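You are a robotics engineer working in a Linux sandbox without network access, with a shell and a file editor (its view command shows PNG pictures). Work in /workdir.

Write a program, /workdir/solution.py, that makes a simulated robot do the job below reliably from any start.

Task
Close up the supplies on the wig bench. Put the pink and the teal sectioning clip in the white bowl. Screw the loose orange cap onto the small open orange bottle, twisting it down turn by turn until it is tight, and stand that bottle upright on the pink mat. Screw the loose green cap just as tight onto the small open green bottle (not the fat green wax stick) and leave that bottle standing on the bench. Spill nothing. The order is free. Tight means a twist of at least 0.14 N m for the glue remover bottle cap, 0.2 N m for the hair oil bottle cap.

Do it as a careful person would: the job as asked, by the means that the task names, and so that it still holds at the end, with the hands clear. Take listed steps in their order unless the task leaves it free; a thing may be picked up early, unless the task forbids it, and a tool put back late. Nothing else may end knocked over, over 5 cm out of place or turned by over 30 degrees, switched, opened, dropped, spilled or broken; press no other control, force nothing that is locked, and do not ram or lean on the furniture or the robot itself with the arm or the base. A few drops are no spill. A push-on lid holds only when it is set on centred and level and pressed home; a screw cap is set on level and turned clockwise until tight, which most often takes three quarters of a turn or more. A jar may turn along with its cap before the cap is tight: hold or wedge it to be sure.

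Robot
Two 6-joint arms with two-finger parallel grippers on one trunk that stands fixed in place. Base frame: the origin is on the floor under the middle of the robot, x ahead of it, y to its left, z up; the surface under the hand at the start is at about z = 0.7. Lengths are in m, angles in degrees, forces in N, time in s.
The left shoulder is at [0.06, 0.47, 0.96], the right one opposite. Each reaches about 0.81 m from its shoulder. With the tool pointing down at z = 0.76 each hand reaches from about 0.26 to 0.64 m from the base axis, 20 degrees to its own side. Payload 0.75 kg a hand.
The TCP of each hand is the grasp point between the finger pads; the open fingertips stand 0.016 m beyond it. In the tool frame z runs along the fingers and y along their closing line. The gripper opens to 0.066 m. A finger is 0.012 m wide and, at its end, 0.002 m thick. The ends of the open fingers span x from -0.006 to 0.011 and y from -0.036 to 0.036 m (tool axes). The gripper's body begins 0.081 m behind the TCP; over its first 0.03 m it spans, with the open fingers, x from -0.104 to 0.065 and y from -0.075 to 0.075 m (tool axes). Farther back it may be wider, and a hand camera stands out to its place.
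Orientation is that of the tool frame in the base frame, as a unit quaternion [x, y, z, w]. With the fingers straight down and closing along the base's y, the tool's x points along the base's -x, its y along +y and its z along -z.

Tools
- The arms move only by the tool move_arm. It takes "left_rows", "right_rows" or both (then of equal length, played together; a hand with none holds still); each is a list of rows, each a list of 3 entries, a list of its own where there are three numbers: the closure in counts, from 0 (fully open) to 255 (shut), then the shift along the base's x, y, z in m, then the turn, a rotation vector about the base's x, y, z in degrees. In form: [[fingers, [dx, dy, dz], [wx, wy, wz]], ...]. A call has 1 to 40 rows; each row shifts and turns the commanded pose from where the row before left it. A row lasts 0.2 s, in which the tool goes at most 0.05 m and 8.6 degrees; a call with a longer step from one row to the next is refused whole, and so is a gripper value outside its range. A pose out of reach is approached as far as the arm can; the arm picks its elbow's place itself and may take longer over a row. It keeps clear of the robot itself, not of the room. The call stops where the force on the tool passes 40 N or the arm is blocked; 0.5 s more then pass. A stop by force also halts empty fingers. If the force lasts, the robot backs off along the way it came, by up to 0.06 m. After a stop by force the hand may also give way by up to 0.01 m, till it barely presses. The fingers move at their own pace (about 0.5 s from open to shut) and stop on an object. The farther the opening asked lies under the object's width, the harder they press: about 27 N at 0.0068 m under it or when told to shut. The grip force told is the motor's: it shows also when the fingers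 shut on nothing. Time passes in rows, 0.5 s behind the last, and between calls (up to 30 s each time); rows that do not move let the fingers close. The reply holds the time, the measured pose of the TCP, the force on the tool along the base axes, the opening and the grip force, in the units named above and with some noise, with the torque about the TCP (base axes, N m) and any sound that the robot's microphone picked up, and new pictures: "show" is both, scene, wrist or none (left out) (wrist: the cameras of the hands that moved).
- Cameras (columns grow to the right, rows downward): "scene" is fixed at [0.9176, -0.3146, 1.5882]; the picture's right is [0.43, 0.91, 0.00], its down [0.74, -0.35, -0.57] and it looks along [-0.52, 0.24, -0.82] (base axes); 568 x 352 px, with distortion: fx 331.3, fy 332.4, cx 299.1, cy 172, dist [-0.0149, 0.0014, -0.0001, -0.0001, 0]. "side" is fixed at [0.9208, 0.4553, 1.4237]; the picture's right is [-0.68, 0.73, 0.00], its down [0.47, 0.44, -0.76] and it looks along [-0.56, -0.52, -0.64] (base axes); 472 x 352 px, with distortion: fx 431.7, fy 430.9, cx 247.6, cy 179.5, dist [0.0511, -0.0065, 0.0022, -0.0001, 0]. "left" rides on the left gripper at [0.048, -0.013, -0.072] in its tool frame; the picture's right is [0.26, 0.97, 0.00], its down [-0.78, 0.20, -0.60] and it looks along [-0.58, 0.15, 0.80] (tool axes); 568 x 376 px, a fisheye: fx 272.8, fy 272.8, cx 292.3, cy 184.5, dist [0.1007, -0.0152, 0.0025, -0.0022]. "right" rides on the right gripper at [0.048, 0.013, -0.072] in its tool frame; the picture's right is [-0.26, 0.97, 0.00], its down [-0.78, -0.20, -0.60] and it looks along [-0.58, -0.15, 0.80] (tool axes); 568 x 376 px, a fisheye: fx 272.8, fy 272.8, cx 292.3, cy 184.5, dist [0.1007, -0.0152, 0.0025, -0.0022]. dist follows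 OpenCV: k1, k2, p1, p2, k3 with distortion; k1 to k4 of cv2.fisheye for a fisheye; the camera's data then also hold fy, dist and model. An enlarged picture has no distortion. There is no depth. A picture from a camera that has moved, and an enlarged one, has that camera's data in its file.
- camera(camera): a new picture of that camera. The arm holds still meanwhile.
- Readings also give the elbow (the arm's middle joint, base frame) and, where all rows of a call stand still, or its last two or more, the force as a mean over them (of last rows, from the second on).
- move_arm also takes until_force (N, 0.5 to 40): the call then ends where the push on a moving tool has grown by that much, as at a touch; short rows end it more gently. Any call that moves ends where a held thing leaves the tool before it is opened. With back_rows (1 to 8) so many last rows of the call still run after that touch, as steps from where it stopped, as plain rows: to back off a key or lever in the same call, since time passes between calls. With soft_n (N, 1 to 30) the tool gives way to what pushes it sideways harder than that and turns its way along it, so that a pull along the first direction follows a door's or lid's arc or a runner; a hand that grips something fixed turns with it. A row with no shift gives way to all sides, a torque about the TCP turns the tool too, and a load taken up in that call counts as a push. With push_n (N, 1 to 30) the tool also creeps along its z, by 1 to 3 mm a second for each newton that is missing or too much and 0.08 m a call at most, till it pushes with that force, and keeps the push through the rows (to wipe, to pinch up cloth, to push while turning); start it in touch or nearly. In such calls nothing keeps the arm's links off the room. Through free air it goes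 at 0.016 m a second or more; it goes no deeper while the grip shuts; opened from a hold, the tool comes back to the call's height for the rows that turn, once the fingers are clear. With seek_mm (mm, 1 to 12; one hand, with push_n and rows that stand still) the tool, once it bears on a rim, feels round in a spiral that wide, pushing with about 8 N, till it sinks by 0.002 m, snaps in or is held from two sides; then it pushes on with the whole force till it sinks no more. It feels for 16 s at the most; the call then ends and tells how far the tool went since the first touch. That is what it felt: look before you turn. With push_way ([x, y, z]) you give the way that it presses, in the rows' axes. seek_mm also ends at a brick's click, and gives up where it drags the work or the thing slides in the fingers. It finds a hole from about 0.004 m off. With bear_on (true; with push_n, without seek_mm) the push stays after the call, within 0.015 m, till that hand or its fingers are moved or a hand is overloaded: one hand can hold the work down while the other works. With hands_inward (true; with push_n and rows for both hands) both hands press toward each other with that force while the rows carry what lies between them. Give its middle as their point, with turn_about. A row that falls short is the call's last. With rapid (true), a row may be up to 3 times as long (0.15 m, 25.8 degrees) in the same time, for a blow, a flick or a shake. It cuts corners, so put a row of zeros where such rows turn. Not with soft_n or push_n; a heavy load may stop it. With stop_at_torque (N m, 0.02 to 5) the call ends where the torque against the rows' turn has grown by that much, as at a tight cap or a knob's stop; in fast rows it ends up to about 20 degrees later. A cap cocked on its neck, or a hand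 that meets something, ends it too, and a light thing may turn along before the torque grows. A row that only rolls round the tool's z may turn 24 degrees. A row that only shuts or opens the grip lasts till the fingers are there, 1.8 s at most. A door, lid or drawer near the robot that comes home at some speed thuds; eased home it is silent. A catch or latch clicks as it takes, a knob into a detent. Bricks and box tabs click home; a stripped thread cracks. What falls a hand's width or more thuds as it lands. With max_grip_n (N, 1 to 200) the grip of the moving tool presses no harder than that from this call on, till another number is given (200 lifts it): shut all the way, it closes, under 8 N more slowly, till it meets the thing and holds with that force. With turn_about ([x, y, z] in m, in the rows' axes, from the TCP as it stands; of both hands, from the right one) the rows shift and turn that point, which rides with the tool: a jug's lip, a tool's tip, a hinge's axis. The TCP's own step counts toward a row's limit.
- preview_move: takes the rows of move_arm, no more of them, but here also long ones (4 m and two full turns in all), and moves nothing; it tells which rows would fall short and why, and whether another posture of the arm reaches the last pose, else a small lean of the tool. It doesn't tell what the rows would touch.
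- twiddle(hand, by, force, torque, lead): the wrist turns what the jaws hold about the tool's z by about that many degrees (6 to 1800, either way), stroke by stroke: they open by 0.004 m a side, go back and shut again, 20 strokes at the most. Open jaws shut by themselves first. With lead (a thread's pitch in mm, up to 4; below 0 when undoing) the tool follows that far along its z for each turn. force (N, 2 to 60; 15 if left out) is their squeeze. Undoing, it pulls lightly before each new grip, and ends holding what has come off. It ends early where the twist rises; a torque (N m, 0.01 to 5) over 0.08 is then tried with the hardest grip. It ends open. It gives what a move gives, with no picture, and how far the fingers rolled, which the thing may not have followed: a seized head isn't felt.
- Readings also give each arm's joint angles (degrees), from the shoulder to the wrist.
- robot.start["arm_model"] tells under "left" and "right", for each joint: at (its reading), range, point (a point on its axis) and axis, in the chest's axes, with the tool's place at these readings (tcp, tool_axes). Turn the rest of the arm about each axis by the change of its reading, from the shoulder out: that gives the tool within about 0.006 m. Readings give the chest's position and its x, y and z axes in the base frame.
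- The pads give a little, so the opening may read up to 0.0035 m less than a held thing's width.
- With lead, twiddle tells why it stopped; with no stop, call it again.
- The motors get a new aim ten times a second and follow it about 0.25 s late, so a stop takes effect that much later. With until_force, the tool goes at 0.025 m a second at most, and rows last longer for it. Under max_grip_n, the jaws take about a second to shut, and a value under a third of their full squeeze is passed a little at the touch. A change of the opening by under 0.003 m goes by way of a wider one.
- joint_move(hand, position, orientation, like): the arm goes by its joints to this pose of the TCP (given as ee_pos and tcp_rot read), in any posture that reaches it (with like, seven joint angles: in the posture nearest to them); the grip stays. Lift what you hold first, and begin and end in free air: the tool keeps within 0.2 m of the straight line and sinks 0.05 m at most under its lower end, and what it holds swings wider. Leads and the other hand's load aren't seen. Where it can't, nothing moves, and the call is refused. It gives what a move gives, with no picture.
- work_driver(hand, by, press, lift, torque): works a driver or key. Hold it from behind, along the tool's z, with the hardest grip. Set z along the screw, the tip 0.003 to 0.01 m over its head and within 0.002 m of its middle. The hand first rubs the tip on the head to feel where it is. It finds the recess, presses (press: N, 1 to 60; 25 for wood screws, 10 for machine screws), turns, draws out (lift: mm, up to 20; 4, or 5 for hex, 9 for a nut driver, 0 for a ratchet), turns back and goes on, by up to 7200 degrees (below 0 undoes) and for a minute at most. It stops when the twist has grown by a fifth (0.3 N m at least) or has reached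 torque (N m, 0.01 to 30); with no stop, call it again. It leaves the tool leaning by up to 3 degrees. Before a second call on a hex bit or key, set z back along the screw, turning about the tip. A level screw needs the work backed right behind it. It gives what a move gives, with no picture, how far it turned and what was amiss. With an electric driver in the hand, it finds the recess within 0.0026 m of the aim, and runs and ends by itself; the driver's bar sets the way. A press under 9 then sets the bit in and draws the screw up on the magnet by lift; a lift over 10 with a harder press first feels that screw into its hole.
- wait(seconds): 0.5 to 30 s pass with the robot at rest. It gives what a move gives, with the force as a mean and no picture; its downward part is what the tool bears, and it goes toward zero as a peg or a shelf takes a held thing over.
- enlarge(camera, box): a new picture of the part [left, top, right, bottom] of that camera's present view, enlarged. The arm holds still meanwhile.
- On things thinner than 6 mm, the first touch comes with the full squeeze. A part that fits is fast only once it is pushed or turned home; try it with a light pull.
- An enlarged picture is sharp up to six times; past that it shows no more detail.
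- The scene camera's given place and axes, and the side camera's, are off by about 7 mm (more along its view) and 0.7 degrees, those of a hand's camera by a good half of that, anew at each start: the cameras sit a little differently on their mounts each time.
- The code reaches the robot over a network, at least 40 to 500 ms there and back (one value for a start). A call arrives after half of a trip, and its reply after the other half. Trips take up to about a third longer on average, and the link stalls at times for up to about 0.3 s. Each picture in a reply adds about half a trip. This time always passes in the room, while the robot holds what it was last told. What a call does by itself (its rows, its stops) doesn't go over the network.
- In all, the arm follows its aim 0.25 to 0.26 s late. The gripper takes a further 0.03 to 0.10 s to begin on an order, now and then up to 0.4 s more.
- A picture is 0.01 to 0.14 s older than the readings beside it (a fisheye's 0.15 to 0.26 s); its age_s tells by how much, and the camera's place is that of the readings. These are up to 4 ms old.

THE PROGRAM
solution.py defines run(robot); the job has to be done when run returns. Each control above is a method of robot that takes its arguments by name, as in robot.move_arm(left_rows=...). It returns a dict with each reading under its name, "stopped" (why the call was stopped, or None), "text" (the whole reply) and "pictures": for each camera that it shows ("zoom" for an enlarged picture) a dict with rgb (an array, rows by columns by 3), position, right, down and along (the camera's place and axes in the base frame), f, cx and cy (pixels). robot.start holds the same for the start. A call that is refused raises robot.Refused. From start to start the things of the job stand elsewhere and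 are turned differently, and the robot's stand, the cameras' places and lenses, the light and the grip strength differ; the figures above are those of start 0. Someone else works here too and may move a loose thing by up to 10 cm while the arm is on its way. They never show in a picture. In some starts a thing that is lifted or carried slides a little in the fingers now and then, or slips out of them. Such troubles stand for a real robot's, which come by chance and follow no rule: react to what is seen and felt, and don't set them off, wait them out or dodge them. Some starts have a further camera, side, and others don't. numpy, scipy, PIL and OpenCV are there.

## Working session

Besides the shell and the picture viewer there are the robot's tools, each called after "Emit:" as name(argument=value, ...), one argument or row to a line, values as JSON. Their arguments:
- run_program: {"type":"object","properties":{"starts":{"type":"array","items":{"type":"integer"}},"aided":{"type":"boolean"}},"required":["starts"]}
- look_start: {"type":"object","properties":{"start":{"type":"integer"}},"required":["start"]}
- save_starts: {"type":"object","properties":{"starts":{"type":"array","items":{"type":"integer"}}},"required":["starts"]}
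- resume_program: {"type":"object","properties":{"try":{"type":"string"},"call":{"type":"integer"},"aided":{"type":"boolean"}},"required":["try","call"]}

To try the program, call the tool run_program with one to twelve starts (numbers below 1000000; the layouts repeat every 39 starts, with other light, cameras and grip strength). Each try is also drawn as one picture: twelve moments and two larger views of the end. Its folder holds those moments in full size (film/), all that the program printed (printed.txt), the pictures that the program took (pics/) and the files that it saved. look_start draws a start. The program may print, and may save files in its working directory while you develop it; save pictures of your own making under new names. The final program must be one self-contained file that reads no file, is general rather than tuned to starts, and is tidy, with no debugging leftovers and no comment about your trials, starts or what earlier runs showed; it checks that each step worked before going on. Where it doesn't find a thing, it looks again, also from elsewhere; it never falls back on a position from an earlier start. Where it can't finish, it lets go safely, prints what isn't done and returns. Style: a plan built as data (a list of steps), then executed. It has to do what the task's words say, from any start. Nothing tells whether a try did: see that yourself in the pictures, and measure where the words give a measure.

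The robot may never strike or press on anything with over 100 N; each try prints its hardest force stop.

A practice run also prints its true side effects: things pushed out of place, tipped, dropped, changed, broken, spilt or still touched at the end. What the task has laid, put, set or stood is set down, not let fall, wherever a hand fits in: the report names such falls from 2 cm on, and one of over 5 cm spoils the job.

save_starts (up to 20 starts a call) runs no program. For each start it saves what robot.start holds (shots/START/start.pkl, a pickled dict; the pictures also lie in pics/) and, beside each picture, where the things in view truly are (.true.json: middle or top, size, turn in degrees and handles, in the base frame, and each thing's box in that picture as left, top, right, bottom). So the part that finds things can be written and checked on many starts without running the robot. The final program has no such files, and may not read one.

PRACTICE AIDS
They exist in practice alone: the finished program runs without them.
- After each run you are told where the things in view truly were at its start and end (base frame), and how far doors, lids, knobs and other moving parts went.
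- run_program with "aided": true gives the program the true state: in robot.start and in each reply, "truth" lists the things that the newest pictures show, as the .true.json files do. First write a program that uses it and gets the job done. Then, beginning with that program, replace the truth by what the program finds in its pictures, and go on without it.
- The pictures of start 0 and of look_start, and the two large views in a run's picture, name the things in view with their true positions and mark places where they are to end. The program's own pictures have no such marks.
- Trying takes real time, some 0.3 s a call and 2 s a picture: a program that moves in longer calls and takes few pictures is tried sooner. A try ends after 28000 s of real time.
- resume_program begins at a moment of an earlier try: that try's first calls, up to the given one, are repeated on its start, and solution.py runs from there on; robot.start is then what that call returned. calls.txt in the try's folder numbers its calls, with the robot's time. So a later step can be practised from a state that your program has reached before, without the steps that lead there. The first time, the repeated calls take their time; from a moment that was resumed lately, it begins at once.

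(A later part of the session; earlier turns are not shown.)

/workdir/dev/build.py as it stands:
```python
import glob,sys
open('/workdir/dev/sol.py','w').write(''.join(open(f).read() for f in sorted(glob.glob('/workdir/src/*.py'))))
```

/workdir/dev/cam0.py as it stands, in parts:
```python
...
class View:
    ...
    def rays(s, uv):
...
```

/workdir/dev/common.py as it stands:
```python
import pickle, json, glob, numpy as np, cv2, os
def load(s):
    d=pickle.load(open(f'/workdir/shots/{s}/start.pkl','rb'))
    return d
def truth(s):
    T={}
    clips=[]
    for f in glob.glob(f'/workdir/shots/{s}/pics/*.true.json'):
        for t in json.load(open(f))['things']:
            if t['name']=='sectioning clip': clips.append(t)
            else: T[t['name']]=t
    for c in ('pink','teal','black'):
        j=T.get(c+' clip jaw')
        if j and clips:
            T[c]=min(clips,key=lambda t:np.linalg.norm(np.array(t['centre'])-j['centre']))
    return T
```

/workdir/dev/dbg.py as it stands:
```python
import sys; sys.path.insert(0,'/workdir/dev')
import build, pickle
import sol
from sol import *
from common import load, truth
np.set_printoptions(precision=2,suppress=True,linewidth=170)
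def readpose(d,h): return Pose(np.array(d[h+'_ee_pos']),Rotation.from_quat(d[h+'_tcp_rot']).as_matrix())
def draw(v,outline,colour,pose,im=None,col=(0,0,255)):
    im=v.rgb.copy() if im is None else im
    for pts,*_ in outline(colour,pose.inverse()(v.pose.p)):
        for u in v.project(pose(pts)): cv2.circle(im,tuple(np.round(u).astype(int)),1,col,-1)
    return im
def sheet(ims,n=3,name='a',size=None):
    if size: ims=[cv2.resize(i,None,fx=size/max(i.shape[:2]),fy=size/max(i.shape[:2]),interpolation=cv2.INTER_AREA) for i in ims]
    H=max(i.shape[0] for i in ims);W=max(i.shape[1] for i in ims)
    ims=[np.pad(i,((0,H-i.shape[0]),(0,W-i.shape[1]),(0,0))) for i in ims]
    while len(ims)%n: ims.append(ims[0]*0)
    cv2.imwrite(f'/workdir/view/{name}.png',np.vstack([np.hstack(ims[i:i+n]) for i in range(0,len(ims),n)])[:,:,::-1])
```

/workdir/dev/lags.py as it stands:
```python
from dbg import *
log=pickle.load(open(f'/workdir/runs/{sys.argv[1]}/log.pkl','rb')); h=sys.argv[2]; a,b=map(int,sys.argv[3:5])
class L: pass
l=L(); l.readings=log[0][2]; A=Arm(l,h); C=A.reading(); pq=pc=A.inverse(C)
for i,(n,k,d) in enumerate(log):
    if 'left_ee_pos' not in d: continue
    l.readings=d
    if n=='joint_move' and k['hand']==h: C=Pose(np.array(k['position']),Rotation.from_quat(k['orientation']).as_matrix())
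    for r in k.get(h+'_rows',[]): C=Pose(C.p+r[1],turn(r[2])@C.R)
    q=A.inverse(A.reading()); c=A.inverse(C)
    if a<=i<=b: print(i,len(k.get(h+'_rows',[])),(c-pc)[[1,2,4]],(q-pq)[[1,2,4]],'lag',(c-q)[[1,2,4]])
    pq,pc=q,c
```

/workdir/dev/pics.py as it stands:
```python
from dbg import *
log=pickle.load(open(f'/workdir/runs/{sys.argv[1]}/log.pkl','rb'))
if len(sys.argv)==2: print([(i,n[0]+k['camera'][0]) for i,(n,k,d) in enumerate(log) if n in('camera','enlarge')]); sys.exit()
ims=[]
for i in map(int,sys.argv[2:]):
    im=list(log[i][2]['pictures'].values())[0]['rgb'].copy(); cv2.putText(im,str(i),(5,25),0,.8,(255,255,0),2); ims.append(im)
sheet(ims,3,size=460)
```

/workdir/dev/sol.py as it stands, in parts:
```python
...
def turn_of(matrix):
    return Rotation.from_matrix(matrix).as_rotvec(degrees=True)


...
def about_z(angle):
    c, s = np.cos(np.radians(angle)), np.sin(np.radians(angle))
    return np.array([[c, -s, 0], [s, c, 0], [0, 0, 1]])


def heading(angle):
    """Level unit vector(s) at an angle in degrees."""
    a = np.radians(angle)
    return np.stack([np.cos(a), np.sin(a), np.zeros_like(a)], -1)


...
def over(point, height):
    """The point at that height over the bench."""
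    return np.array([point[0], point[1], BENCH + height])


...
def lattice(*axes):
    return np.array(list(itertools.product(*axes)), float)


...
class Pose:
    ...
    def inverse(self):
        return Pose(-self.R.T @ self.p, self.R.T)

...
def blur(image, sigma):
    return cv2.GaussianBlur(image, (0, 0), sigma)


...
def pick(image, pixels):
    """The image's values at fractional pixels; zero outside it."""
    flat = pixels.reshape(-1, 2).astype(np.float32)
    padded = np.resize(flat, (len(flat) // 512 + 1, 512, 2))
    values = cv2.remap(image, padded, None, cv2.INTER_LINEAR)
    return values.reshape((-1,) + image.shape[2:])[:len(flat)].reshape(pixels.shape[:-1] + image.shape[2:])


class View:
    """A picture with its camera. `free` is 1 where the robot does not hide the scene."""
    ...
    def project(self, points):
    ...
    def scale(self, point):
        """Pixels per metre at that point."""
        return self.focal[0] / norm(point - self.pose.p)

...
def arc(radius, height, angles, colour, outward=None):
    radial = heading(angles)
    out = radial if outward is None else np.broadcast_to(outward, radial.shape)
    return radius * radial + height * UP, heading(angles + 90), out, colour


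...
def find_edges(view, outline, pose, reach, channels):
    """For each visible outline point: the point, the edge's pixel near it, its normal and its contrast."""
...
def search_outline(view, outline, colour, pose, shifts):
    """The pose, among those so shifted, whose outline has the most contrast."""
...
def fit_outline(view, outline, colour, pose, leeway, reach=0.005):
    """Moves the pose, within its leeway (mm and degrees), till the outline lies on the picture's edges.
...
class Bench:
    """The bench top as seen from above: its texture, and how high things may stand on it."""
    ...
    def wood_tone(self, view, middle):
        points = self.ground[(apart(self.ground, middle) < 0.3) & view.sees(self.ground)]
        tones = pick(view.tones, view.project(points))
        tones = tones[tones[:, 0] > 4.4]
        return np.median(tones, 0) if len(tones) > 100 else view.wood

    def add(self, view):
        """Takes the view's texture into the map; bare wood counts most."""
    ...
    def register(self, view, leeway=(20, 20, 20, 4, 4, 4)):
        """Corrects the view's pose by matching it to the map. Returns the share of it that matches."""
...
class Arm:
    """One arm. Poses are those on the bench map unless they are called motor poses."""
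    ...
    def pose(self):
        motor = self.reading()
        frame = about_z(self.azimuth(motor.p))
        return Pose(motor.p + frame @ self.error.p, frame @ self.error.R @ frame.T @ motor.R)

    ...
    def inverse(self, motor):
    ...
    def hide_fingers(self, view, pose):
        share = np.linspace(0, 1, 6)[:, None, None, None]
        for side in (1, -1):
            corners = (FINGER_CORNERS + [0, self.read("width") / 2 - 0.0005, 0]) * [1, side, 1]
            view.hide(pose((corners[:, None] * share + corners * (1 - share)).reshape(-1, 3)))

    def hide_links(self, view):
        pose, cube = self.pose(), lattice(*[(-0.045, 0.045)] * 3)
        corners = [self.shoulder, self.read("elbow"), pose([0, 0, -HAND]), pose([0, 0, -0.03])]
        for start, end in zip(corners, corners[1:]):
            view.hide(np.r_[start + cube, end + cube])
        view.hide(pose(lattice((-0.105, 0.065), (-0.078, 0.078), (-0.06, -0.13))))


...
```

```bash
cd /workdir/dev; sed -i "s/    if a<=i<=b: print.*/    if a<=i<=b: print(i,len(k.get(h+'_rows',[])),(c-pc)[[1,2,4]],(q-pq)[[1,2,4]],'lag',(c-q)[[1,2,4]])/" lags.py; python lags.py 011_start0 left 6 104
```

```text
6 6 [ 4.49  3.44 -6.98] [ 4.54  2.61 -7.29] lag [-0.19 -0.21  0.22]
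7 1 [0. 0. 0.] [ 0.06 -0.05  0.1 ] lag [-0.25 -0.16  0.12]
8 1 [0. 0. 0.] [ 0.06 -0.02 -0.04] lag [-0.31 -0.14  0.15]
9 1 [0. 0. 0.] [-0.    0.07 -0.07] lag [-0.3  -0.21  0.22]
10 1 [-1.14 -0.29  0.01] [ 0.02 -0.22  0.2 ] lag [-1.47 -0.28  0.03]
11 1 [ 0.    0.25 -0.  ] [ 0.08 -0.15  0.14] lag [-1.55  0.12 -0.1 ]
12 1 [-0.    0.25  0.  ] [-0.07  0.28 -0.1 ] lag [-1.48  0.09 -0.  ]
13 1 [ 0.    0.25 -0.  ] [-0.05  0.11 -0.13] lag [-1.43  0.23  0.13]
14 1 [-0.    0.25  0.  ] [-0.02  0.47 -0.05] lag [-1.41  0.01  0.18]
15 1 [0.   0.25 0.  ] [0.05 0.15 0.16] lag [-1.46  0.11  0.02]
16 1 [0.   0.25 0.  ] [-0.07  0.49 -0.17] lag [-1.39 -0.13  0.18]
17 1 [ 0.    0.25 -0.  ] [ 0.02  0.36 -0.16] lag [-1.41 -0.24  0.35]
18 1 [ 0.   -0.25  0.  ] [-0.01  0.05 -0.03] lag [-1.4  -0.53  0.38]
19 1 [ 0.   -0.25  0.  ] [ 0.03 -0.25  0.23] lag [-1.43 -0.53  0.15]
20 1 [ 0.   -0.25  0.  ] [-0.05 -0.16 -0.01] lag [-1.38 -0.62  0.17]
21 1 [-0.   -0.25  0.  ] [-0.01 -0.37  0.23] lag [-1.38 -0.5  -0.06]
22 1 [ 0.   -0.25  0.  ] [ 0.06 -0.48  0.19] lag [-1.44 -0.28 -0.26]
23 1 [ 0.   -0.25  0.  ] [-0.09  0.1  -0.19] lag [-1.35 -0.62 -0.07]
24 1 [ 0.   -0.25  0.  ] [ 0.07 -0.49  0.31] lag [-1.42 -0.38 -0.38]
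25 1 [ 0.   -0.25  0.  ] [-0.04 -0.28 -0.04] lag [-1.38 -0.35 -0.33]
26 1 [ 0.   -0.25  0.  ] [-0.01 -0.27  0.02] lag [-1.38 -0.33 -0.36]
27 1 [-0.   -0.25  0.  ] [ 0.01 -0.31  0.08] lag [-1.39 -0.27 -0.43]
28 1 [-0.   -0.25  0.  ] [-0.   -0.09 -0.67] lag [-1.39 -0.44  0.24]
29 1 [ 0.   -0.25 -0.  ] [ 0.   -0.03  0.03] lag [-1.39 -0.66  0.21]
30 1 [ 0.    0.25 -0.  ] [ 0.01 -0.05  0.03] lag [-1.41 -0.36  0.17]
31 1 [0.   0.25 0.  ] [ 0.03 -0.08  0.12] lag [-1.44 -0.03  0.06]
32 1 [0.   0.25 0.  ] [-0.08  0.24 -0.01] lag [-1.36 -0.01  0.07]
33 1 [0.   0.25 0.  ] [ 0.02 -0.    0.09] lag [-1.38  0.24 -0.02]
34 1 [0.  0.  0.2] [0.02 0.29 0.05] lag [-1.4  -0.05  0.13]
35 1 [0.  0.  0.2] [ 0.01 -0.05  0.22] lag [-1.41 -0.    0.1 ]
36 1 [0.  0.  0.2] [-0.1   0.2   0.04] lag [-1.31 -0.21  0.27]
37 1 [0.  0.  0.2] [ 0.02 -0.    0.09] lag [-1.33 -0.21  0.38]
38 1 [0.  0.  0.2] [ 0.   -0.    0.51] lag [-1.33 -0.2   0.07]
39 1 [0.  0.  0.2] [-0.04  0.07 -0.03] lag [-1.3  -0.28  0.3 ]
40 1 [0.  0.  0.2] [0.01 0.   0.35] lag [-1.31 -0.28  0.15]
41 1 [ 0.   0.  -0.2] [ 0.02 -0.06  0.29] lag [-1.33 -0.21 -0.34]
42 1 [ 0.   0.  -0.2] [ 0.01 -0.04 -0.11] lag [-1.34 -0.17 -0.43]
43 1 [ 0.   0.  -0.2] [ 0.01 -0.05  0.03] lag [-1.35 -0.12 -0.66]
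44 1 [ 0.   0.  -0.2] [-0.05  0.06 -0.24] lag [-1.31 -0.19 -0.63]
45 1 [ 0.   0.  -0.2] [ 0.06  0.05 -0.72] lag [-1.36 -0.24 -0.1 ]
46 1 [ 0.   0.  -0.2] [-0.03  0.1  -0.21] lag [-1.34 -0.33 -0.09]
47 1 [ 0.   0.  -0.2] [-0.07  0.12 -0.15] lag [-1.26 -0.46 -0.14]
48 1 [ 0.   0.  -0.2] [ 0.05 -0.12 -0.04] lag [-1.32 -0.33 -0.3 ]
49 1 [ 0.   0.  -0.2] [ 0.   -0.03  0.03] lag [-1.32 -0.3  -0.52]
50 1 [ 0.   0.  -0.2] [-0.08  0.09 -0.37] lag [-1.24 -0.4  -0.35]
51 1 [-0.  -0.  -0.2] [-0.04  0.06 -0.27] lag [-1.2  -0.45 -0.28]
52 1 [ 0.   0.  -0.2] [ 0.07 -0.15  0.05] lag [-1.26 -0.31 -0.52]
53 1 [0.  0.  0.2] [-0.05  0.1  -0.16] lag [-1.21 -0.4  -0.17]
54 1 [0.  0.  0.2] [-0.02  0.03 -0.13] lag [-1.2  -0.44  0.16]
55 1 [0.  0.  0.2] [0.01 0.01 0.02] lag [-1.21 -0.44  0.34]
56 1 [0.  0.  0.2] [ 0.05 -0.06  0.34] lag [-1.26 -0.38  0.2 ]
57 1 [0.4 0.  0. ] [ 0.01 -0.03  0.06] lag [-0.87 -0.35  0.14]
58 1 [0.4 0.  0. ] [0.01 0.02 0.19] lag [-0.47 -0.37 -0.05]
59 1 [ 0.4  0.  -0. ] [ 0.3  -0.02 -0.03] lag [-0.38 -0.35 -0.02]
60 1 [0.4 0.  0. ] [ 0.32  0.02 -0.08] lag [-0.29 -0.37  0.06]
61 1 [ 0.4  0.  -0. ] [ 0.38 -0.07  0.01] lag [-0.28 -0.3   0.05]
62 1 [0.4 0.  0. ] [ 0.57  0.22 -0.18] lag [-0.45 -0.52  0.23]
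63 1 [0.4 0.  0. ] [ 0.49 -0.3   0.29] lag [-0.54 -0.21 -0.06]
64 1 [-0.4  0.   0. ] [-0.06  0.04  0.16] lag [-0.88 -0.26 -0.22]
65 1 [-0.4  0.   0. ] [ 0.02 -0.11  0.17] lag [-1.3  -0.15 -0.38]
66 1 [-0.4  0.  -0. ] [-0.05  0.07 -0.16] lag [-1.66 -0.21 -0.22]
67 1 [-0.4 -0.   0. ] [-0.02  0.02 -0.11] lag [-2.03 -0.24 -0.11]
68 1 [-0.4  0.  -0. ] [ 0.02 -0.04 -0.2 ] lag [-2.45 -0.2   0.09]
69 1 [-0.4  0.   0. ] [-0.05 -0.03  0.09] lag [-2.8  -0.17  0.  ]
70 1 [-0.4  0.   0. ] [-0.43 -0.01  0.18] lag [-2.77 -0.16 -0.18]
71 1 [-0.4  0.   0. ] [-0.5  -0.02  0.05] lag [-2.67 -0.14 -0.23]
72 1 [-0.4  0.   0. ] [-0.57  0.07 -0.22] lag [-2.5  -0.21 -0.01]
73 1 [-0.4  0.   0. ] [-0.42  0.08 -0.09] lag [-2.48 -0.29  0.08]
74 1 [-0.4  0.   0. ] [-0.28 -0.04  0.07] lag [-2.6  -0.24  0.02]
75 1 [-0.4 -0.  -0. ] [-0.26 -0.02  0.02] lag [-2.74 -0.23 -0.01]
76 1 [0.4 0.  0. ] [ 0.   -0.04 -0.07] lag [-2.34 -0.18  0.06]
77 1 [ 0.4  0.  -0. ] [-0.02  0.02  0.  ] lag [-1.92 -0.2   0.06]
78 1 [0.4 0.  0. ] [ 0.   -0.03  0.17] lag [-1.52 -0.18 -0.11]
79 1 [0.4 0.  0. ] [-0.06  0.18 -0.38] lag [-1.06 -0.36  0.27]
80 3 [-3.45 -1.32  2.73] [-1.75 -1.18  2.96] lag [-2.77 -0.49  0.03]
81 1 [0. 0. 0.] [-0.07 -0.18  0.15] lag [-2.69 -0.32 -0.12]
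82 5 [0. 0. 0.] [-0.05 -0.05 -0.01] lag [-2.64 -0.27 -0.11]
83 3 [ 4.27  0.99 -2.45] [ 1.95  0.86 -2.49] lag [-0.32 -0.14 -0.07]
84 1 [0. 0. 0.] [-0.02  0.1  -0.08] lag [-0.3  -0.24  0.02]
85 5 [0. 0. 0.] [ 0.07 -0.04  0.08] lag [-0.36 -0.2  -0.07]
86 2 [ 1.91 -3.89  1.85] [ 1.75 -2.89  1.1 ] lag [-0.2  -1.19  0.68]
87 1 [0. 0. 0.] [ 0.03 -0.08  0.05] lag [-0.23 -1.11  0.63]
88 5 [0. 0. 0.] [ 0.05 -0.13  0.07] lag [-0.29 -0.99  0.56]
89 2 [-4.15  4.08 -1.89] [-1.72  3.01 -1.21] lag [-2.72  0.07 -0.12]
90 1 [0. 0. 0.] [-0.02  0.05 -0.02] lag [-2.7   0.03 -0.1 ]
91 5 [0. 0. 0.] [-0.04  0.04  0.01] lag [-2.65 -0.01 -0.1 ]
92 8 [-1.85 -1.68  3.09] [-1.73 -1.31  3.19] lag [-2.77 -0.38 -0.19]
93 1 [0. 0. 0.] [-0.06  0.01 -0.06] lag [-2.71 -0.39 -0.14]
94 5 [0. 0. 0.] [-0.11  0.03 -0.03] lag [-2.61 -0.41 -0.11]
95 8 [ 4.24  1.14 -2.44] [ 1.77  0.98 -2.82] lag [-0.14 -0.25  0.26]
96 1 [0. 0. 0.] [ 0.08 -0.09  0.15] lag [-0.22 -0.17  0.11]
97 5 [0. 0. 0.] [-0.02  0.15 -0.13] lag [-0.2  -0.31  0.24]
98 5 [ 1.75 -3.78  1.54] [ 2.02 -3.62  1.88] lag [-0.47 -0.47 -0.1 ]
99 1 [0. 0. 0.] [ 0.03 -0.08  0.05] lag [-0.5  -0.4  -0.15]
100 5 [0. 0. 0.] [ 0.05 -0.09  0.04] lag [-0.55 -0.3  -0.19]
101 5 [-3.92  3.42 -1.15] [-1.87  3.03 -1.2 ] lag [-2.6   0.09 -0.14]
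102 1 [0. 0. 0.] [-0.03  0.04 -0.01] lag [-2.57  0.05 -0.13]
103 5 [0. 0. 0.] [-0.04  0.04  0.01] lag [-2.53  0.01 -0.14]
104 5 [-4.02 -1.86  6.39] [-3.88 -1.13  5.93] lag [-2.66 -0.71  0.31]
```

```bash
cd /workdir/dev; python pics.py 011_start0 107 111 116 117 121 122; python - <<'EOF'
import pickle
log=pickle.load(open('/workdir/runs/011_start0/log.pkl','rb'))
for i,(n,k,d) in enumerate(log):
    if n=='enlarge': p=d['pictures']['zoom']; print(i,k,p['rgb'].shape,p['f'],p['cx'],p['cy'])
last=None
for i,(n,k,d) in enumerate(log):
    t=[x['centre'] for x in d.get('truth') or [] if x['name']=='pink clip jaw']
    if t and t!=last: print(i,n,t,d.get('clock'),d.get('left_ee_pos')); last=t
EOF
```

```text
1 {'camera': 'scene', 'box': [210, 85, 351, 199]} (351, 568, 3) 1021.6 341.3 267.7
2 {'camera': 'scene', 'box': [210, 191, 351, 306]} (351, 568, 3) 1010.2 340.9 -57.9
3 {'camera': 'scene', 'box': [343, 85, 484, 199]} (351, 568, 3) 1017.8 -69.2 267.8
4 {'camera': 'scene', 'box': [343, 191, 484, 306]} (351, 568, 3) 1005.7 -65.4 -57.5
108 {'camera': 'left', 'box': [153, 0, 451, 228]} (568, 568, 3) 421.8 261.7 424.8
112 {'camera': 'left', 'box': [159, 0, 447, 222]} (568, 568, 3) 439.1 259.0 435.1
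117 {'camera': 'left', 'box': [128, 22, 440, 334]} (568, 568, 3) 411.9 301.9 298.1
121 {'camera': 'left', 'box': [134, 0, 466, 228]} (568, 568, 3) 369.9 267.3 410.5
122 {'camera': 'side', 'box': [239, 141, 319, 221]} (351, 472, 3) 1889.9 98.7 168.8
0 start [[0.275, 0.185, 0.712]] 0.0 [0.3656, 0.2029, 1.0338]
105 joint_move [[0.273, 0.113, 0.712]] 113.8 [0.2794, 0.1807, 0.7633]
106 move_arm [[0.273, 0.096, 0.712]] 114.7 [0.2787, 0.1807, 0.7635]
```

View /workdir/view/a.png

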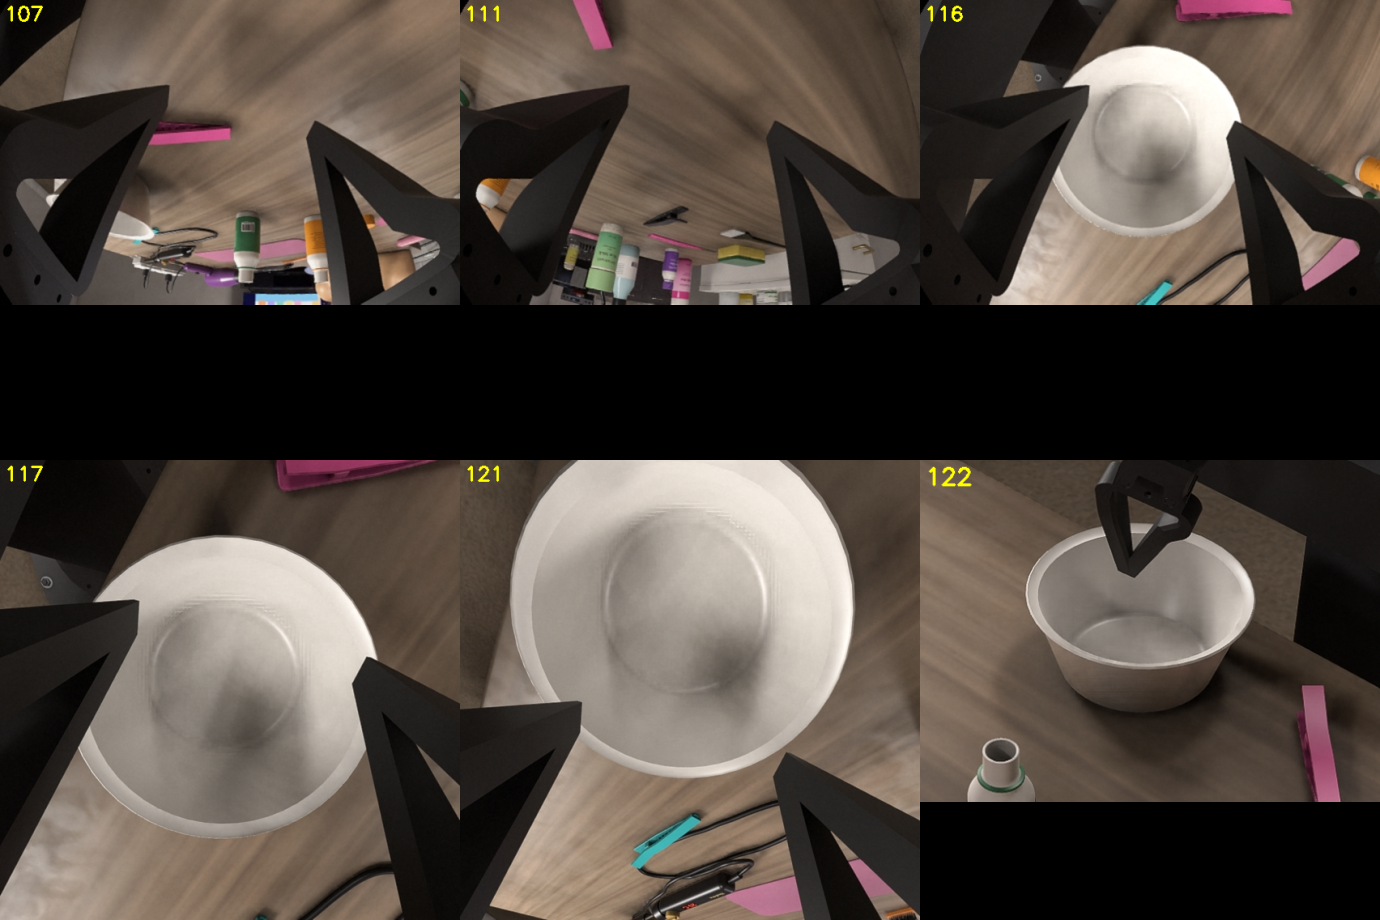

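```bash
cd /workdir/dev; cat >> dbg.py <<'EOF'
_L={}
def getlog(run):
    if run not in _L: _L[run]=(pickle.load(open(f'/workdir/runs/{run}/log.pkl','rb')),pickle.load(open(f'/workdir/runs/{run}/views.pkl','rb')))
    return _L[run]
def getview(run,i):
    log,V=getlog(run); side,cam,tool,wood,w=V[i][:5]
    v=View(list(log[i][2]['pictures'].values())[0]); v.pose=Pose(*cam); v.wood=wood
    if tool is not None:
        class L: readings={side+'_width':w,side+'_ee_pos':[.4,0,1],side+'_tcp_rot':[0,1,0,0]}
        a=Arm.__new__(Arm); a.link=L; a.side=side; v.tool=Pose(*tool); a.hide_fingers(v,v.tool)
    return v
EOF
cat > t_shape.py <<'EOF'
from dbg import *
def resid(v,outline,colour,P,reach=.0015):
    o=[]
    for part in outline(colour,P.inverse()(v.pose.p)):
        pts,e,n,c=find_edges(v,[part],P,reach,{})
        m=c>.04; r=((e-v.project(P(pts)))*n).sum(1)/v.scale(P(pts))*1e3
        o.append('%5.2f(%2d,%.2f)'%(np.median(r[m]) if m.any() else 9,m.sum(),np.median(c) if len(c) else 0))
    return ' '.join(o)
ims=[]
for i,p in ((10,[.5142,.0843]),(46,[.4646,.0972]),(118,[.4644,.0967]),(127,[.4644,.0967]),(21,[.5142,.0843])):
    v=getview('006_start0',i); P,s=fit_outline(v,bottle_outline,'orange',Pose(over(p,0),np.eye(3)),np.array([3,3,1,0,0,0]),.002)
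    print(i,P.p*1e3,'%.2f'%s,resid(v,bottle_outline,'orange',P))
    if i in(10,46,118): ims.append(draw(v,bottle_outline,'orange',P))
for i,p in ((52,[.5803,.1394]),(69,[.581,.1403]),(95,[.521,.2103]),(110,[.5205,.2105])):
    v=getview('006_start0',i); P,s=fit_outline(v,cap_outline,'orange',Pose(over(p,0),np.eye(3)),np.array([3,3,5,0,0,0]),.002)
    print(i,P.p*1e3,'%.2f'%s,resid(v,cap_outline,'orange',P))
def bowl_outline(colour,eye):
    a=np.arange(0.,360,6); return [arc(.0645,.0565,a,'light')]
def prof(colour,eye):
    a=np.arange(0.,360,6); return [arc(r,h,a,'light') for r,h in((.0645,.0565),(.0585,.057),(.043,.006),(.047,.0))]
for i in (117,121):
    v=getview('011_start0',i); r=np.arange(-.02,.0201,.002)
    P=search_outline(v,bowl_outline,'white',Pose(over([.257,-.032],0),np.eye(3)),lattice(r,r,[0]))
    P,s=fit_outline(v,bowl_outline,'white',P,np.array([3,3,3,0,0,0]),.003); print(i,P.p*1e3,s); ims.append(draw(v,prof,'white',P))
a=getlog('011_start0')[0][108][2]['pictures']['zoom']['rgb']; ims.append(a)
sheet(ims,3,size=460)
EOF
python t_shape.py
```

```text
10 [514.84  85.17 701.47] 0.69 -0.16(17,0.24)  0.23(17,0.31)  0.66(10,0.13)  0.36(10,0.26)  0.75(17,0.53) -0.91(17,0.27)  0.16(30,0.51)
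46 [464.77  98.32 701.87] 0.69 -0.20(17,0.35)  0.36(17,0.40)  0.62(10,0.15)  0.21(10,0.23)  0.67(17,0.50) -0.94(17,0.39)  0.16(30,0.47)
118 [464.68  97.81 701.17] 0.72 -0.07(17,0.27)  0.41(17,0.30)  0.37(10,0.13)  0.34(10,0.20)  0.05(17,0.49) -0.46(17,0.49)  0.62(24,0.35)
127 [464.9   97.57 700.48] 0.81 -0.15(17,0.26)  0.50(17,0.28)  0.76(10,0.12)  0.28(10,0.21)  0.08(17,0.55) -0.41(17,0.48)  0.22(15,0.05)
21 [514.95  83.1  699.19] 0.65  0.05(17,0.43)  0.59(17,0.50)  0.05(10,0.22)  0.04(10,0.17)  0.08(17,0.37) -0.14(15,0.26) -0.27(18,0.10)
52 [580.72 140.19 699.99] 1.00 -0.09(21,0.29) -0.06(21,0.39)  0.19(10,0.27)  0.24(10,0.33)
69 [580.88 141.46 699.93] 1.00 -0.04(21,0.23) -0.04(21,0.27)  0.09(10,0.39)  0.16(10,0.12)
95 [521.19 211.35 701.03] 1.00 -0.08(21,0.30) -0.05(21,0.40)  0.23(10,0.27)  0.11(10,0.35)
110 [520.56 211.56 700.88] 1.00 -0.09(21,0.30) -0.03(21,0.33)  0.16(10,0.32)  0.14(10,0.36)
117 [255.48 -33.77 703.88] 0.965387
121 [256.21 -33.49 700.51] 0.9787234
```

View /workdir/view/a.png

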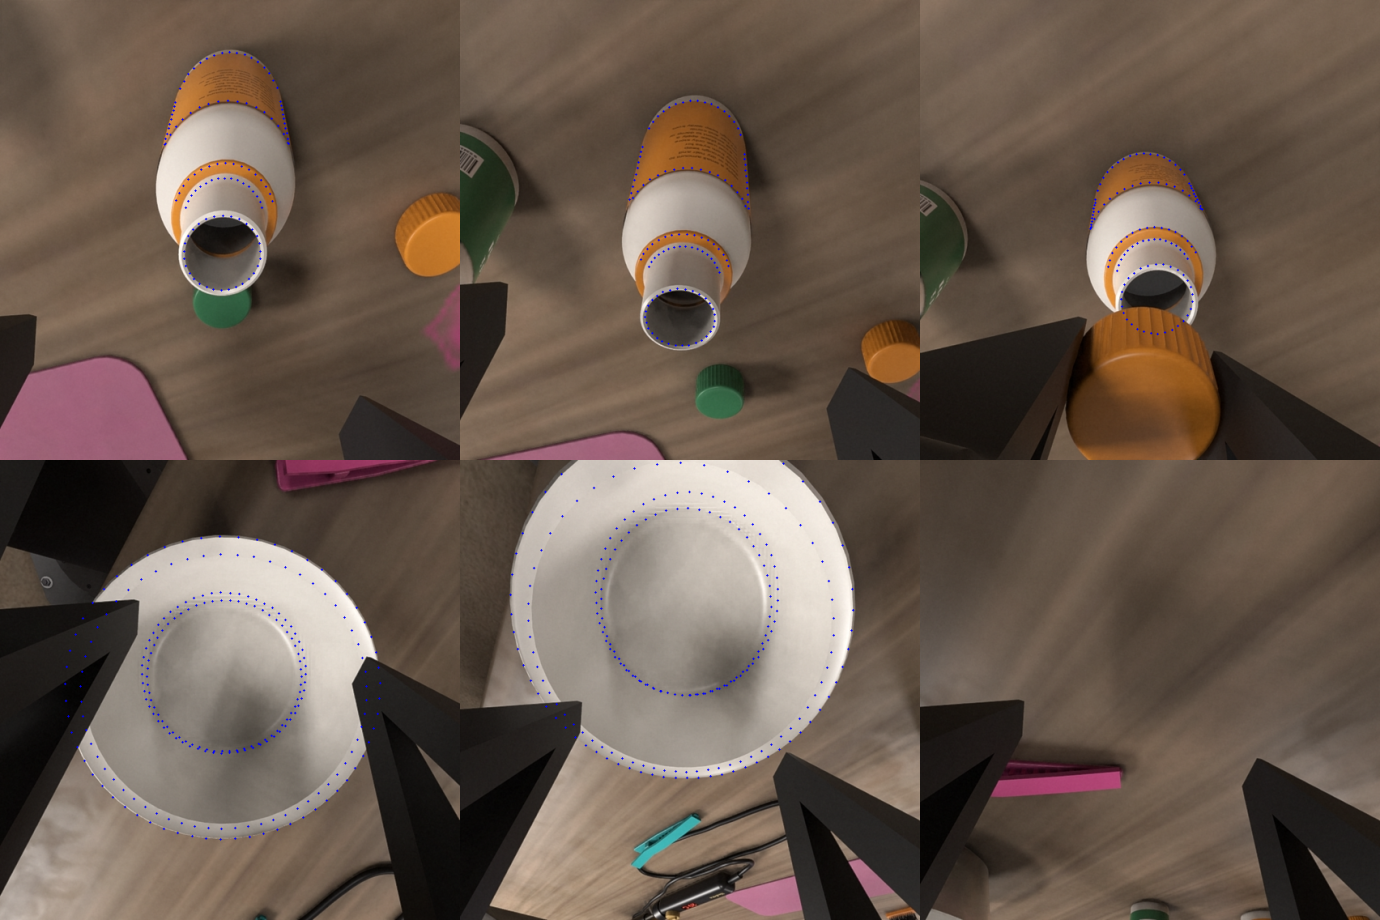

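```bash
cd /workdir/dev; cat > t_z.py <<'EOF'
from dbg import *
log,V=getlog('006_start0')
for i in (0,109,110):
    p=log[i][2]['pictures']; p=p.get('left') or p['zoom']; print({k:v for k,v in p.items() if k!='rgb'})
for a,b in ((109,110),(45,46),(68,69)):
    f=View(log[a][2]['pictures']['left']); z=View(log[b][2]['pictures']['zoom'])
    u=np.dstack(np.meshgrid(np.arange(568),np.arange(568))); rays=np.dstack([(u-z.centre)/z.focal,np.ones((568,568))])
    w=pick(f.tones[...,0].copy(),f.project(f.pose.p+rays@z.pose.R.T))
    M=np.eye(2,3,dtype=np.float32); cc,M=cv2.findTransformECC(w,blur(z.tones[...,0],2),M,cv2.MOTION_AFFINE)
    print(cc,(M@[284,284,1]-284)/z.focal*272,np.round(M[:,:2],4).tolist())
ims=[]
for s in range(39):
    d=load(s);T=truth(s); best=None
    c=np.array(T['teal']['centre']); y=T['teal']['yaw']
    g=np.dstack(np.meshgrid(np.arange(-.11,.11,.001),np.arange(-.08,.08,.001)))
    P=c+g[...,:1]*heading(y)-g[...,1:]*heading(y+90)
    v=View(d['pictures']['side']); im=pick(v.rgb,v.project(P)).copy(); cv2.putText(im,str(s),(2,14),0,.5,(255,255,0),1); ims.append(im)
sheet(ims,7)
EOF
python t_z.py
```

```text
{'position': array([0.32, 0.19, 1.11]), 'right': array([-0.25,  0.97,  0.01]), 'down': array([0.78, 0.2 , 0.59]), 'along': array([ 0.57,  0.16, -0.81]), 'f': 272.8, 'cx': 292.3, 'cy': 184.5, 'fy': 272.8, 'dist': array([ 0.1 , -0.02,  0.  , -0.  ]), 'model': 'fisheye', 'age_s': 0.205}
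{'position': array([0.49, 0.21, 0.79]), 'right': array([0.3 , 0.95, 0.03]), 'down': array([ 0.75, -0.26,  0.61]), 'along': array([ 0.59, -0.16, -0.79]), 'f': 272.8, 'cx': 292.3, 'cy': 184.5, 'fy': 272.8, 'dist': array([ 0.1 , -0.02,  0.  , -0.  ]), 'model': 'fisheye', 'age_s': 0.201}
{'position': array([0.49, 0.21, 0.79]), 'right': array([0.3 , 0.95, 0.03]), 'down': array([ 0.75, -0.26,  0.61]), 'along': array([ 0.59, -0.16, -0.79]), 'f': 813.4, 'cx': 279.6, 'cy': 386.8, 'age_s': 0.199}
0.9842208906984345 [0.33 0.21] [[0.9972000122070312, 0.0020000000949949026], [-0.0017000000225380063, 0.9987999796867371]]
0.2372511784523268 [ 1.58 15.78] [[0.7558000087738037, -0.2003999948501587], [-0.03830000013113022, 0.6747999787330627]]
0.9786108615843446 [0.88 0.14] [[0.9962000250816345, 0.008100000210106373], [-0.0044999998062849045, 1.010699987411499]]
```

View /workdir/view/a.png

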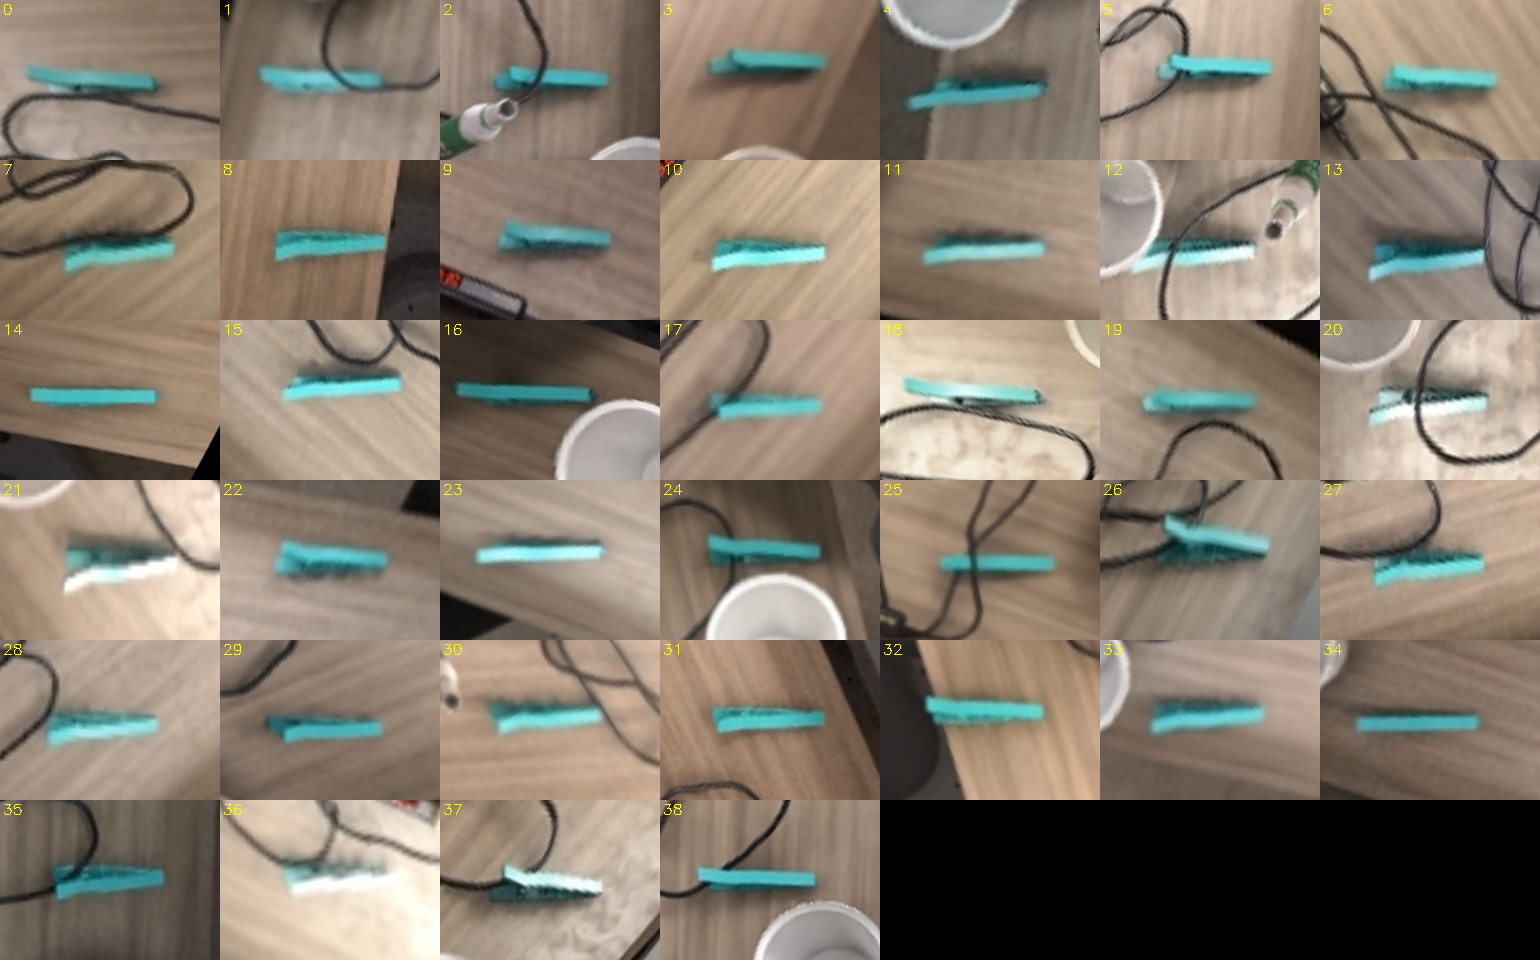

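```bash
cd /workdir/dev; cat > t_z.py <<'EOF'
from dbg import *
log,V=getlog('006_start0')
for i,j in ((0,0),(6,5),(45,44),(46,44),(109,108),(110,108),(126,125)):
    p=log[i][2]['pictures']; p=p.get('left') or p['zoom']; m=readpose(log[j][2],'left').inverse()@View(p).pose; print(i,p['position'].tolist(),p['right'].tolist(),m.p*1e3,turn_of(m.R))
M={h:[readpose(load(s),h).inverse()@View(load(s)['pictures'][h]).pose for s in range(39)] for h in('left','right')}
for h in M: a=np.array([np.r_[m.p*1e3,turn_of(m.R)] for m in M[h]]); print(h,a.mean(0),a.std(0))
print(log[109][2].keys(), log[0][2].keys())
EOF
python t_z.py
```

```text
0 [0.3191, 0.1895, 1.1063] [-0.2529, 0.9675, 0.0083] [ 47.05 -13.06 -72.21] [-31.13 -23.95  72.51]
6 [0.4845, 0.099, 0.9373] [0.4755, 0.879, -0.0356] [ 46.68 -11.98 -71.86] [-31.32 -24.23  72.46]
45 [0.4139, 0.1266, 0.8841] [0.5306, 0.8469, -0.0344] [ 47.52 -12.36 -72.1 ] [-31.17 -23.94  72.49]
46 [0.414, 0.1263, 0.8846] [0.5306, 0.8469, -0.0346] [ 47.12 -12.48 -72.51] [-31.25 -24.01  72.47]
109 [0.4854, 0.2103, 0.7872] [0.3024, 0.9526, 0.0334] [ 47.4  -12.36 -72.49] [-31.19 -23.96  72.5 ]
110 [0.4853, 0.2103, 0.7872] [0.3025, 0.9526, 0.0335] [ 47.48 -12.41 -72.49] [-31.18 -23.96  72.51]
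126 [0.4323, 0.1096, 0.8858] [0.5074, 0.8612, 0.0291] [ 47.54 -12.45 -72.26] [-31.25 -24.01  72.37]
left [ 48.46 -12.88 -72.18 -31.16 -23.96  72.44] [0.86 0.75 0.39 0.06 0.07 0.06]
right [ 48.22  12.83 -71.58 -25.68 -33.39 100.79] [0.35 0.33 0.37 0.06 0.07 0.06]
dict_keys(['stopped', 'text', 'taken', 'truth', 'pictures']) dict_keys(['stopped', 'text', 'clock', 'left_ee_pos', 'left_tcp_rot', 'left_ft_force', 'left_moment', 'left_width', 'left_gripper_force', 'left_joint angles', 'left_elbow', 'right_ee_pos', 'right_tcp_rot', 'right_ft_force', 'right_moment', 'right_width', 'right_gripper_force', 'right_joint angles', 'right_elbow', 'chest position', 'chest axes', 'truth', 'pictures', 'arm_model'])
```

```bash
cd /workdir/dev
cat > mkviews.py <<'EOF'
from dbg import *
import os
os.makedirs('/workdir/cache',exist_ok=True)
class L: pass
for s in map(int,sys.argv[1:]):
    d=load(s);B=Bench(); l=L(); l.readings=d; A={h:Arm(l,h) for h in('left','right')}
    mid=(np.array(d['left_ee_pos'])+d['right_ee_pos'])/2+[.15,0,0]; out={}
    for c in ('scene','side','left','right'):
        v=View(d['pictures'][c])
        if c in A: A[c].hide_fingers(v,A[c].pose())
        else: [a.hide_links(v) for a in A.values()]
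        v.wood=B.wood_tone(v,mid)
        m=B.register(v,*([(12,12,12,1,1,1)] if c=='side' else [])) if c!='scene' else 1
        B.add(v); out[c]=(v.pose.p,v.pose.R,v.wood,v.free>0,m)
    pickle.dump(out,open(f'/workdir/cache/v{s}.pkl','wb'))
    print(s,mid[:2],np.array([o[4] for o in out.values()][1:]),end='; ',flush=True)
EOF
cat >> dbg.py <<'EOF'
def startviews(s):
    d=load(s); V={}
    for c,(p,R,w,f,m) in pickle.load(open(f'/workdir/cache/v{s}.pkl','rb')).items():
        v=View(d['pictures'][c]); v.pose=Pose(p,R); v.wood=w; v.free=f.astype(np.float32); V[c]=v
    return V
NAMES={('bowl','white'):'tint bowl',('clip','pink'):'pink',('clip','teal'):'teal',('bottle','orange'):'glue remover bottle',('bottle','green'):'hair oil bottle',('cap','orange'):'glue remover bottle cap',('cap','green'):'hair oil bottle cap'}
def fulltruth(s):
    T=truth(s); m=T['heat mat']; M=Pose(np.array(m['top']),about_z(m['yaw']-82))
    T.setdefault('glue remover bottle cap',{'centre':M([-.04,.3,0])});T.setdefault('hair oil bottle cap',{'centre':M([-.05,.22,0])}); return T
EOF
export OMP_NUM_THREADS=1; (python mkviews.py $(seq 0 19) & python mkviews.py $(seq 20 39); wait)
cat > t_ortho.py <<'EOF'
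from dbg import *
ims=[]
for s in map(int,sys.argv[1:]):
    v=startviews(s)['scene']; x,y=np.meshgrid(np.arange(.95,.1,-.003),np.arange(.8,-.85,-.003),indexing='ij')
    u=v.project(np.dstack([x,y,x*0+.7])); im=pick(v.rgb,u).copy(); im[pick(v.free,u)<.5]//=2
    for h in (.47,-.47): cv2.circle(im,(int((.8-h)/.003),int(.89/.003)),int(.58/.003),(0,255,255),1); cv2.circle(im,(int((.8-h)/.003),int(.89/.003)),int(.70/.003),(0,100,255),1)
    cv2.putText(im,str(s),(2,14),0,.5,(255,255,0),1); ims.append(im)
sheet(ims,3)
EOF
python t_ortho.py 2 4 7 8 9 10 14 16 24 25 32 36
```

```text
20 [0.47 0.02] [0.48 0.54 0.52]; 0 [0.5  0.05] [0.49 0.52 0.59]; 21 [0.51 0.09] [0.46 0.4  0.52]; 1 [0.46 0.07] [0.57 0.59 0.55]; 22 [0.49 0.07] [0.42 0.5  0.49]; 2 [0.5  0.15] [0.54 0.4  0.49]; 3 [0.47 0.09] [0.54 0.59 0.6 ]; 23 [0.47 0.05] [0.59 0.63 0.6 ]; 24 [ 0.48 -0.16] [0.39 0.32 0.49]; 4 [ 0.46 -0.21] [0.38 0.38 0.54]; 5 [0.55 0.11] [0.56 0.5  0.55]; 25 [0.51 0.09] [0.63 0.57 0.54]; 26 [0.48 0.01] [0.51 0.58 0.54]; 6 [0.51 0.08] [0.46 0.33 0.51]; 27 [0.47 0.01] [0.39 0.36 0.34]; 7 [0.5  0.23] [0.36 0.51 0.33]; 28 [0.5  0.03] [0.59 0.54 0.58]; 8 [ 0.45 -0.21] [0.37 0.44 0.56]; 29 [0.5  0.08] [0.53 0.57 0.52]; 9 [0.5  0.08] [0.49 0.56 0.59]; 30 [ 0.5  -0.08] [0.37 0.46 0.48]; 10 [0.52 0.06] [0.51 0.49 0.48]; 31 [0.5  0.04] [0.38 0.54 0.52]; 11 [0.54 0.11] [0.44 0.51 0.55]; 32 [0.49 0.22] [0.46 0.49 0.33]; 12 [0.48 0.09] [0.42 0.55 0.47]; 33 [0.5  0.04] [0.62 0.64 0.56]; 13 [0.51 0.02] [0.51 0.52 0.54]; 34 [0.48 0.08] [0.48 0.54 0.55]; 14 [ 0.42 -0.21] [0.35 0.4  0.56]; 35 [0.55 0.13] [0.48 0.46 0.5 ]; 15 [ 0.5  -0.03] [0.57 0.63 0.52]; 36 [ 0.54 -0.04] [0.66 0.48 0.4 ]; 16 [ 0.48 -0.15] [0.39 0.41 0.5 ]; 37 [0.47 0.06] [0.44 0.55 0.65]; 17 [0.48 0.08] [0.53 0.55 0.53]; 38 [0.55 0.11] [0.52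 0.58 0.61]; 18 [0.48 0.03] [0.45 0.45 0.51]; 39 [0.5  0.03] [0.51 0.5  0.54]; 19 [0.5  0.06] [0.58 0.52 0.49]; 
```

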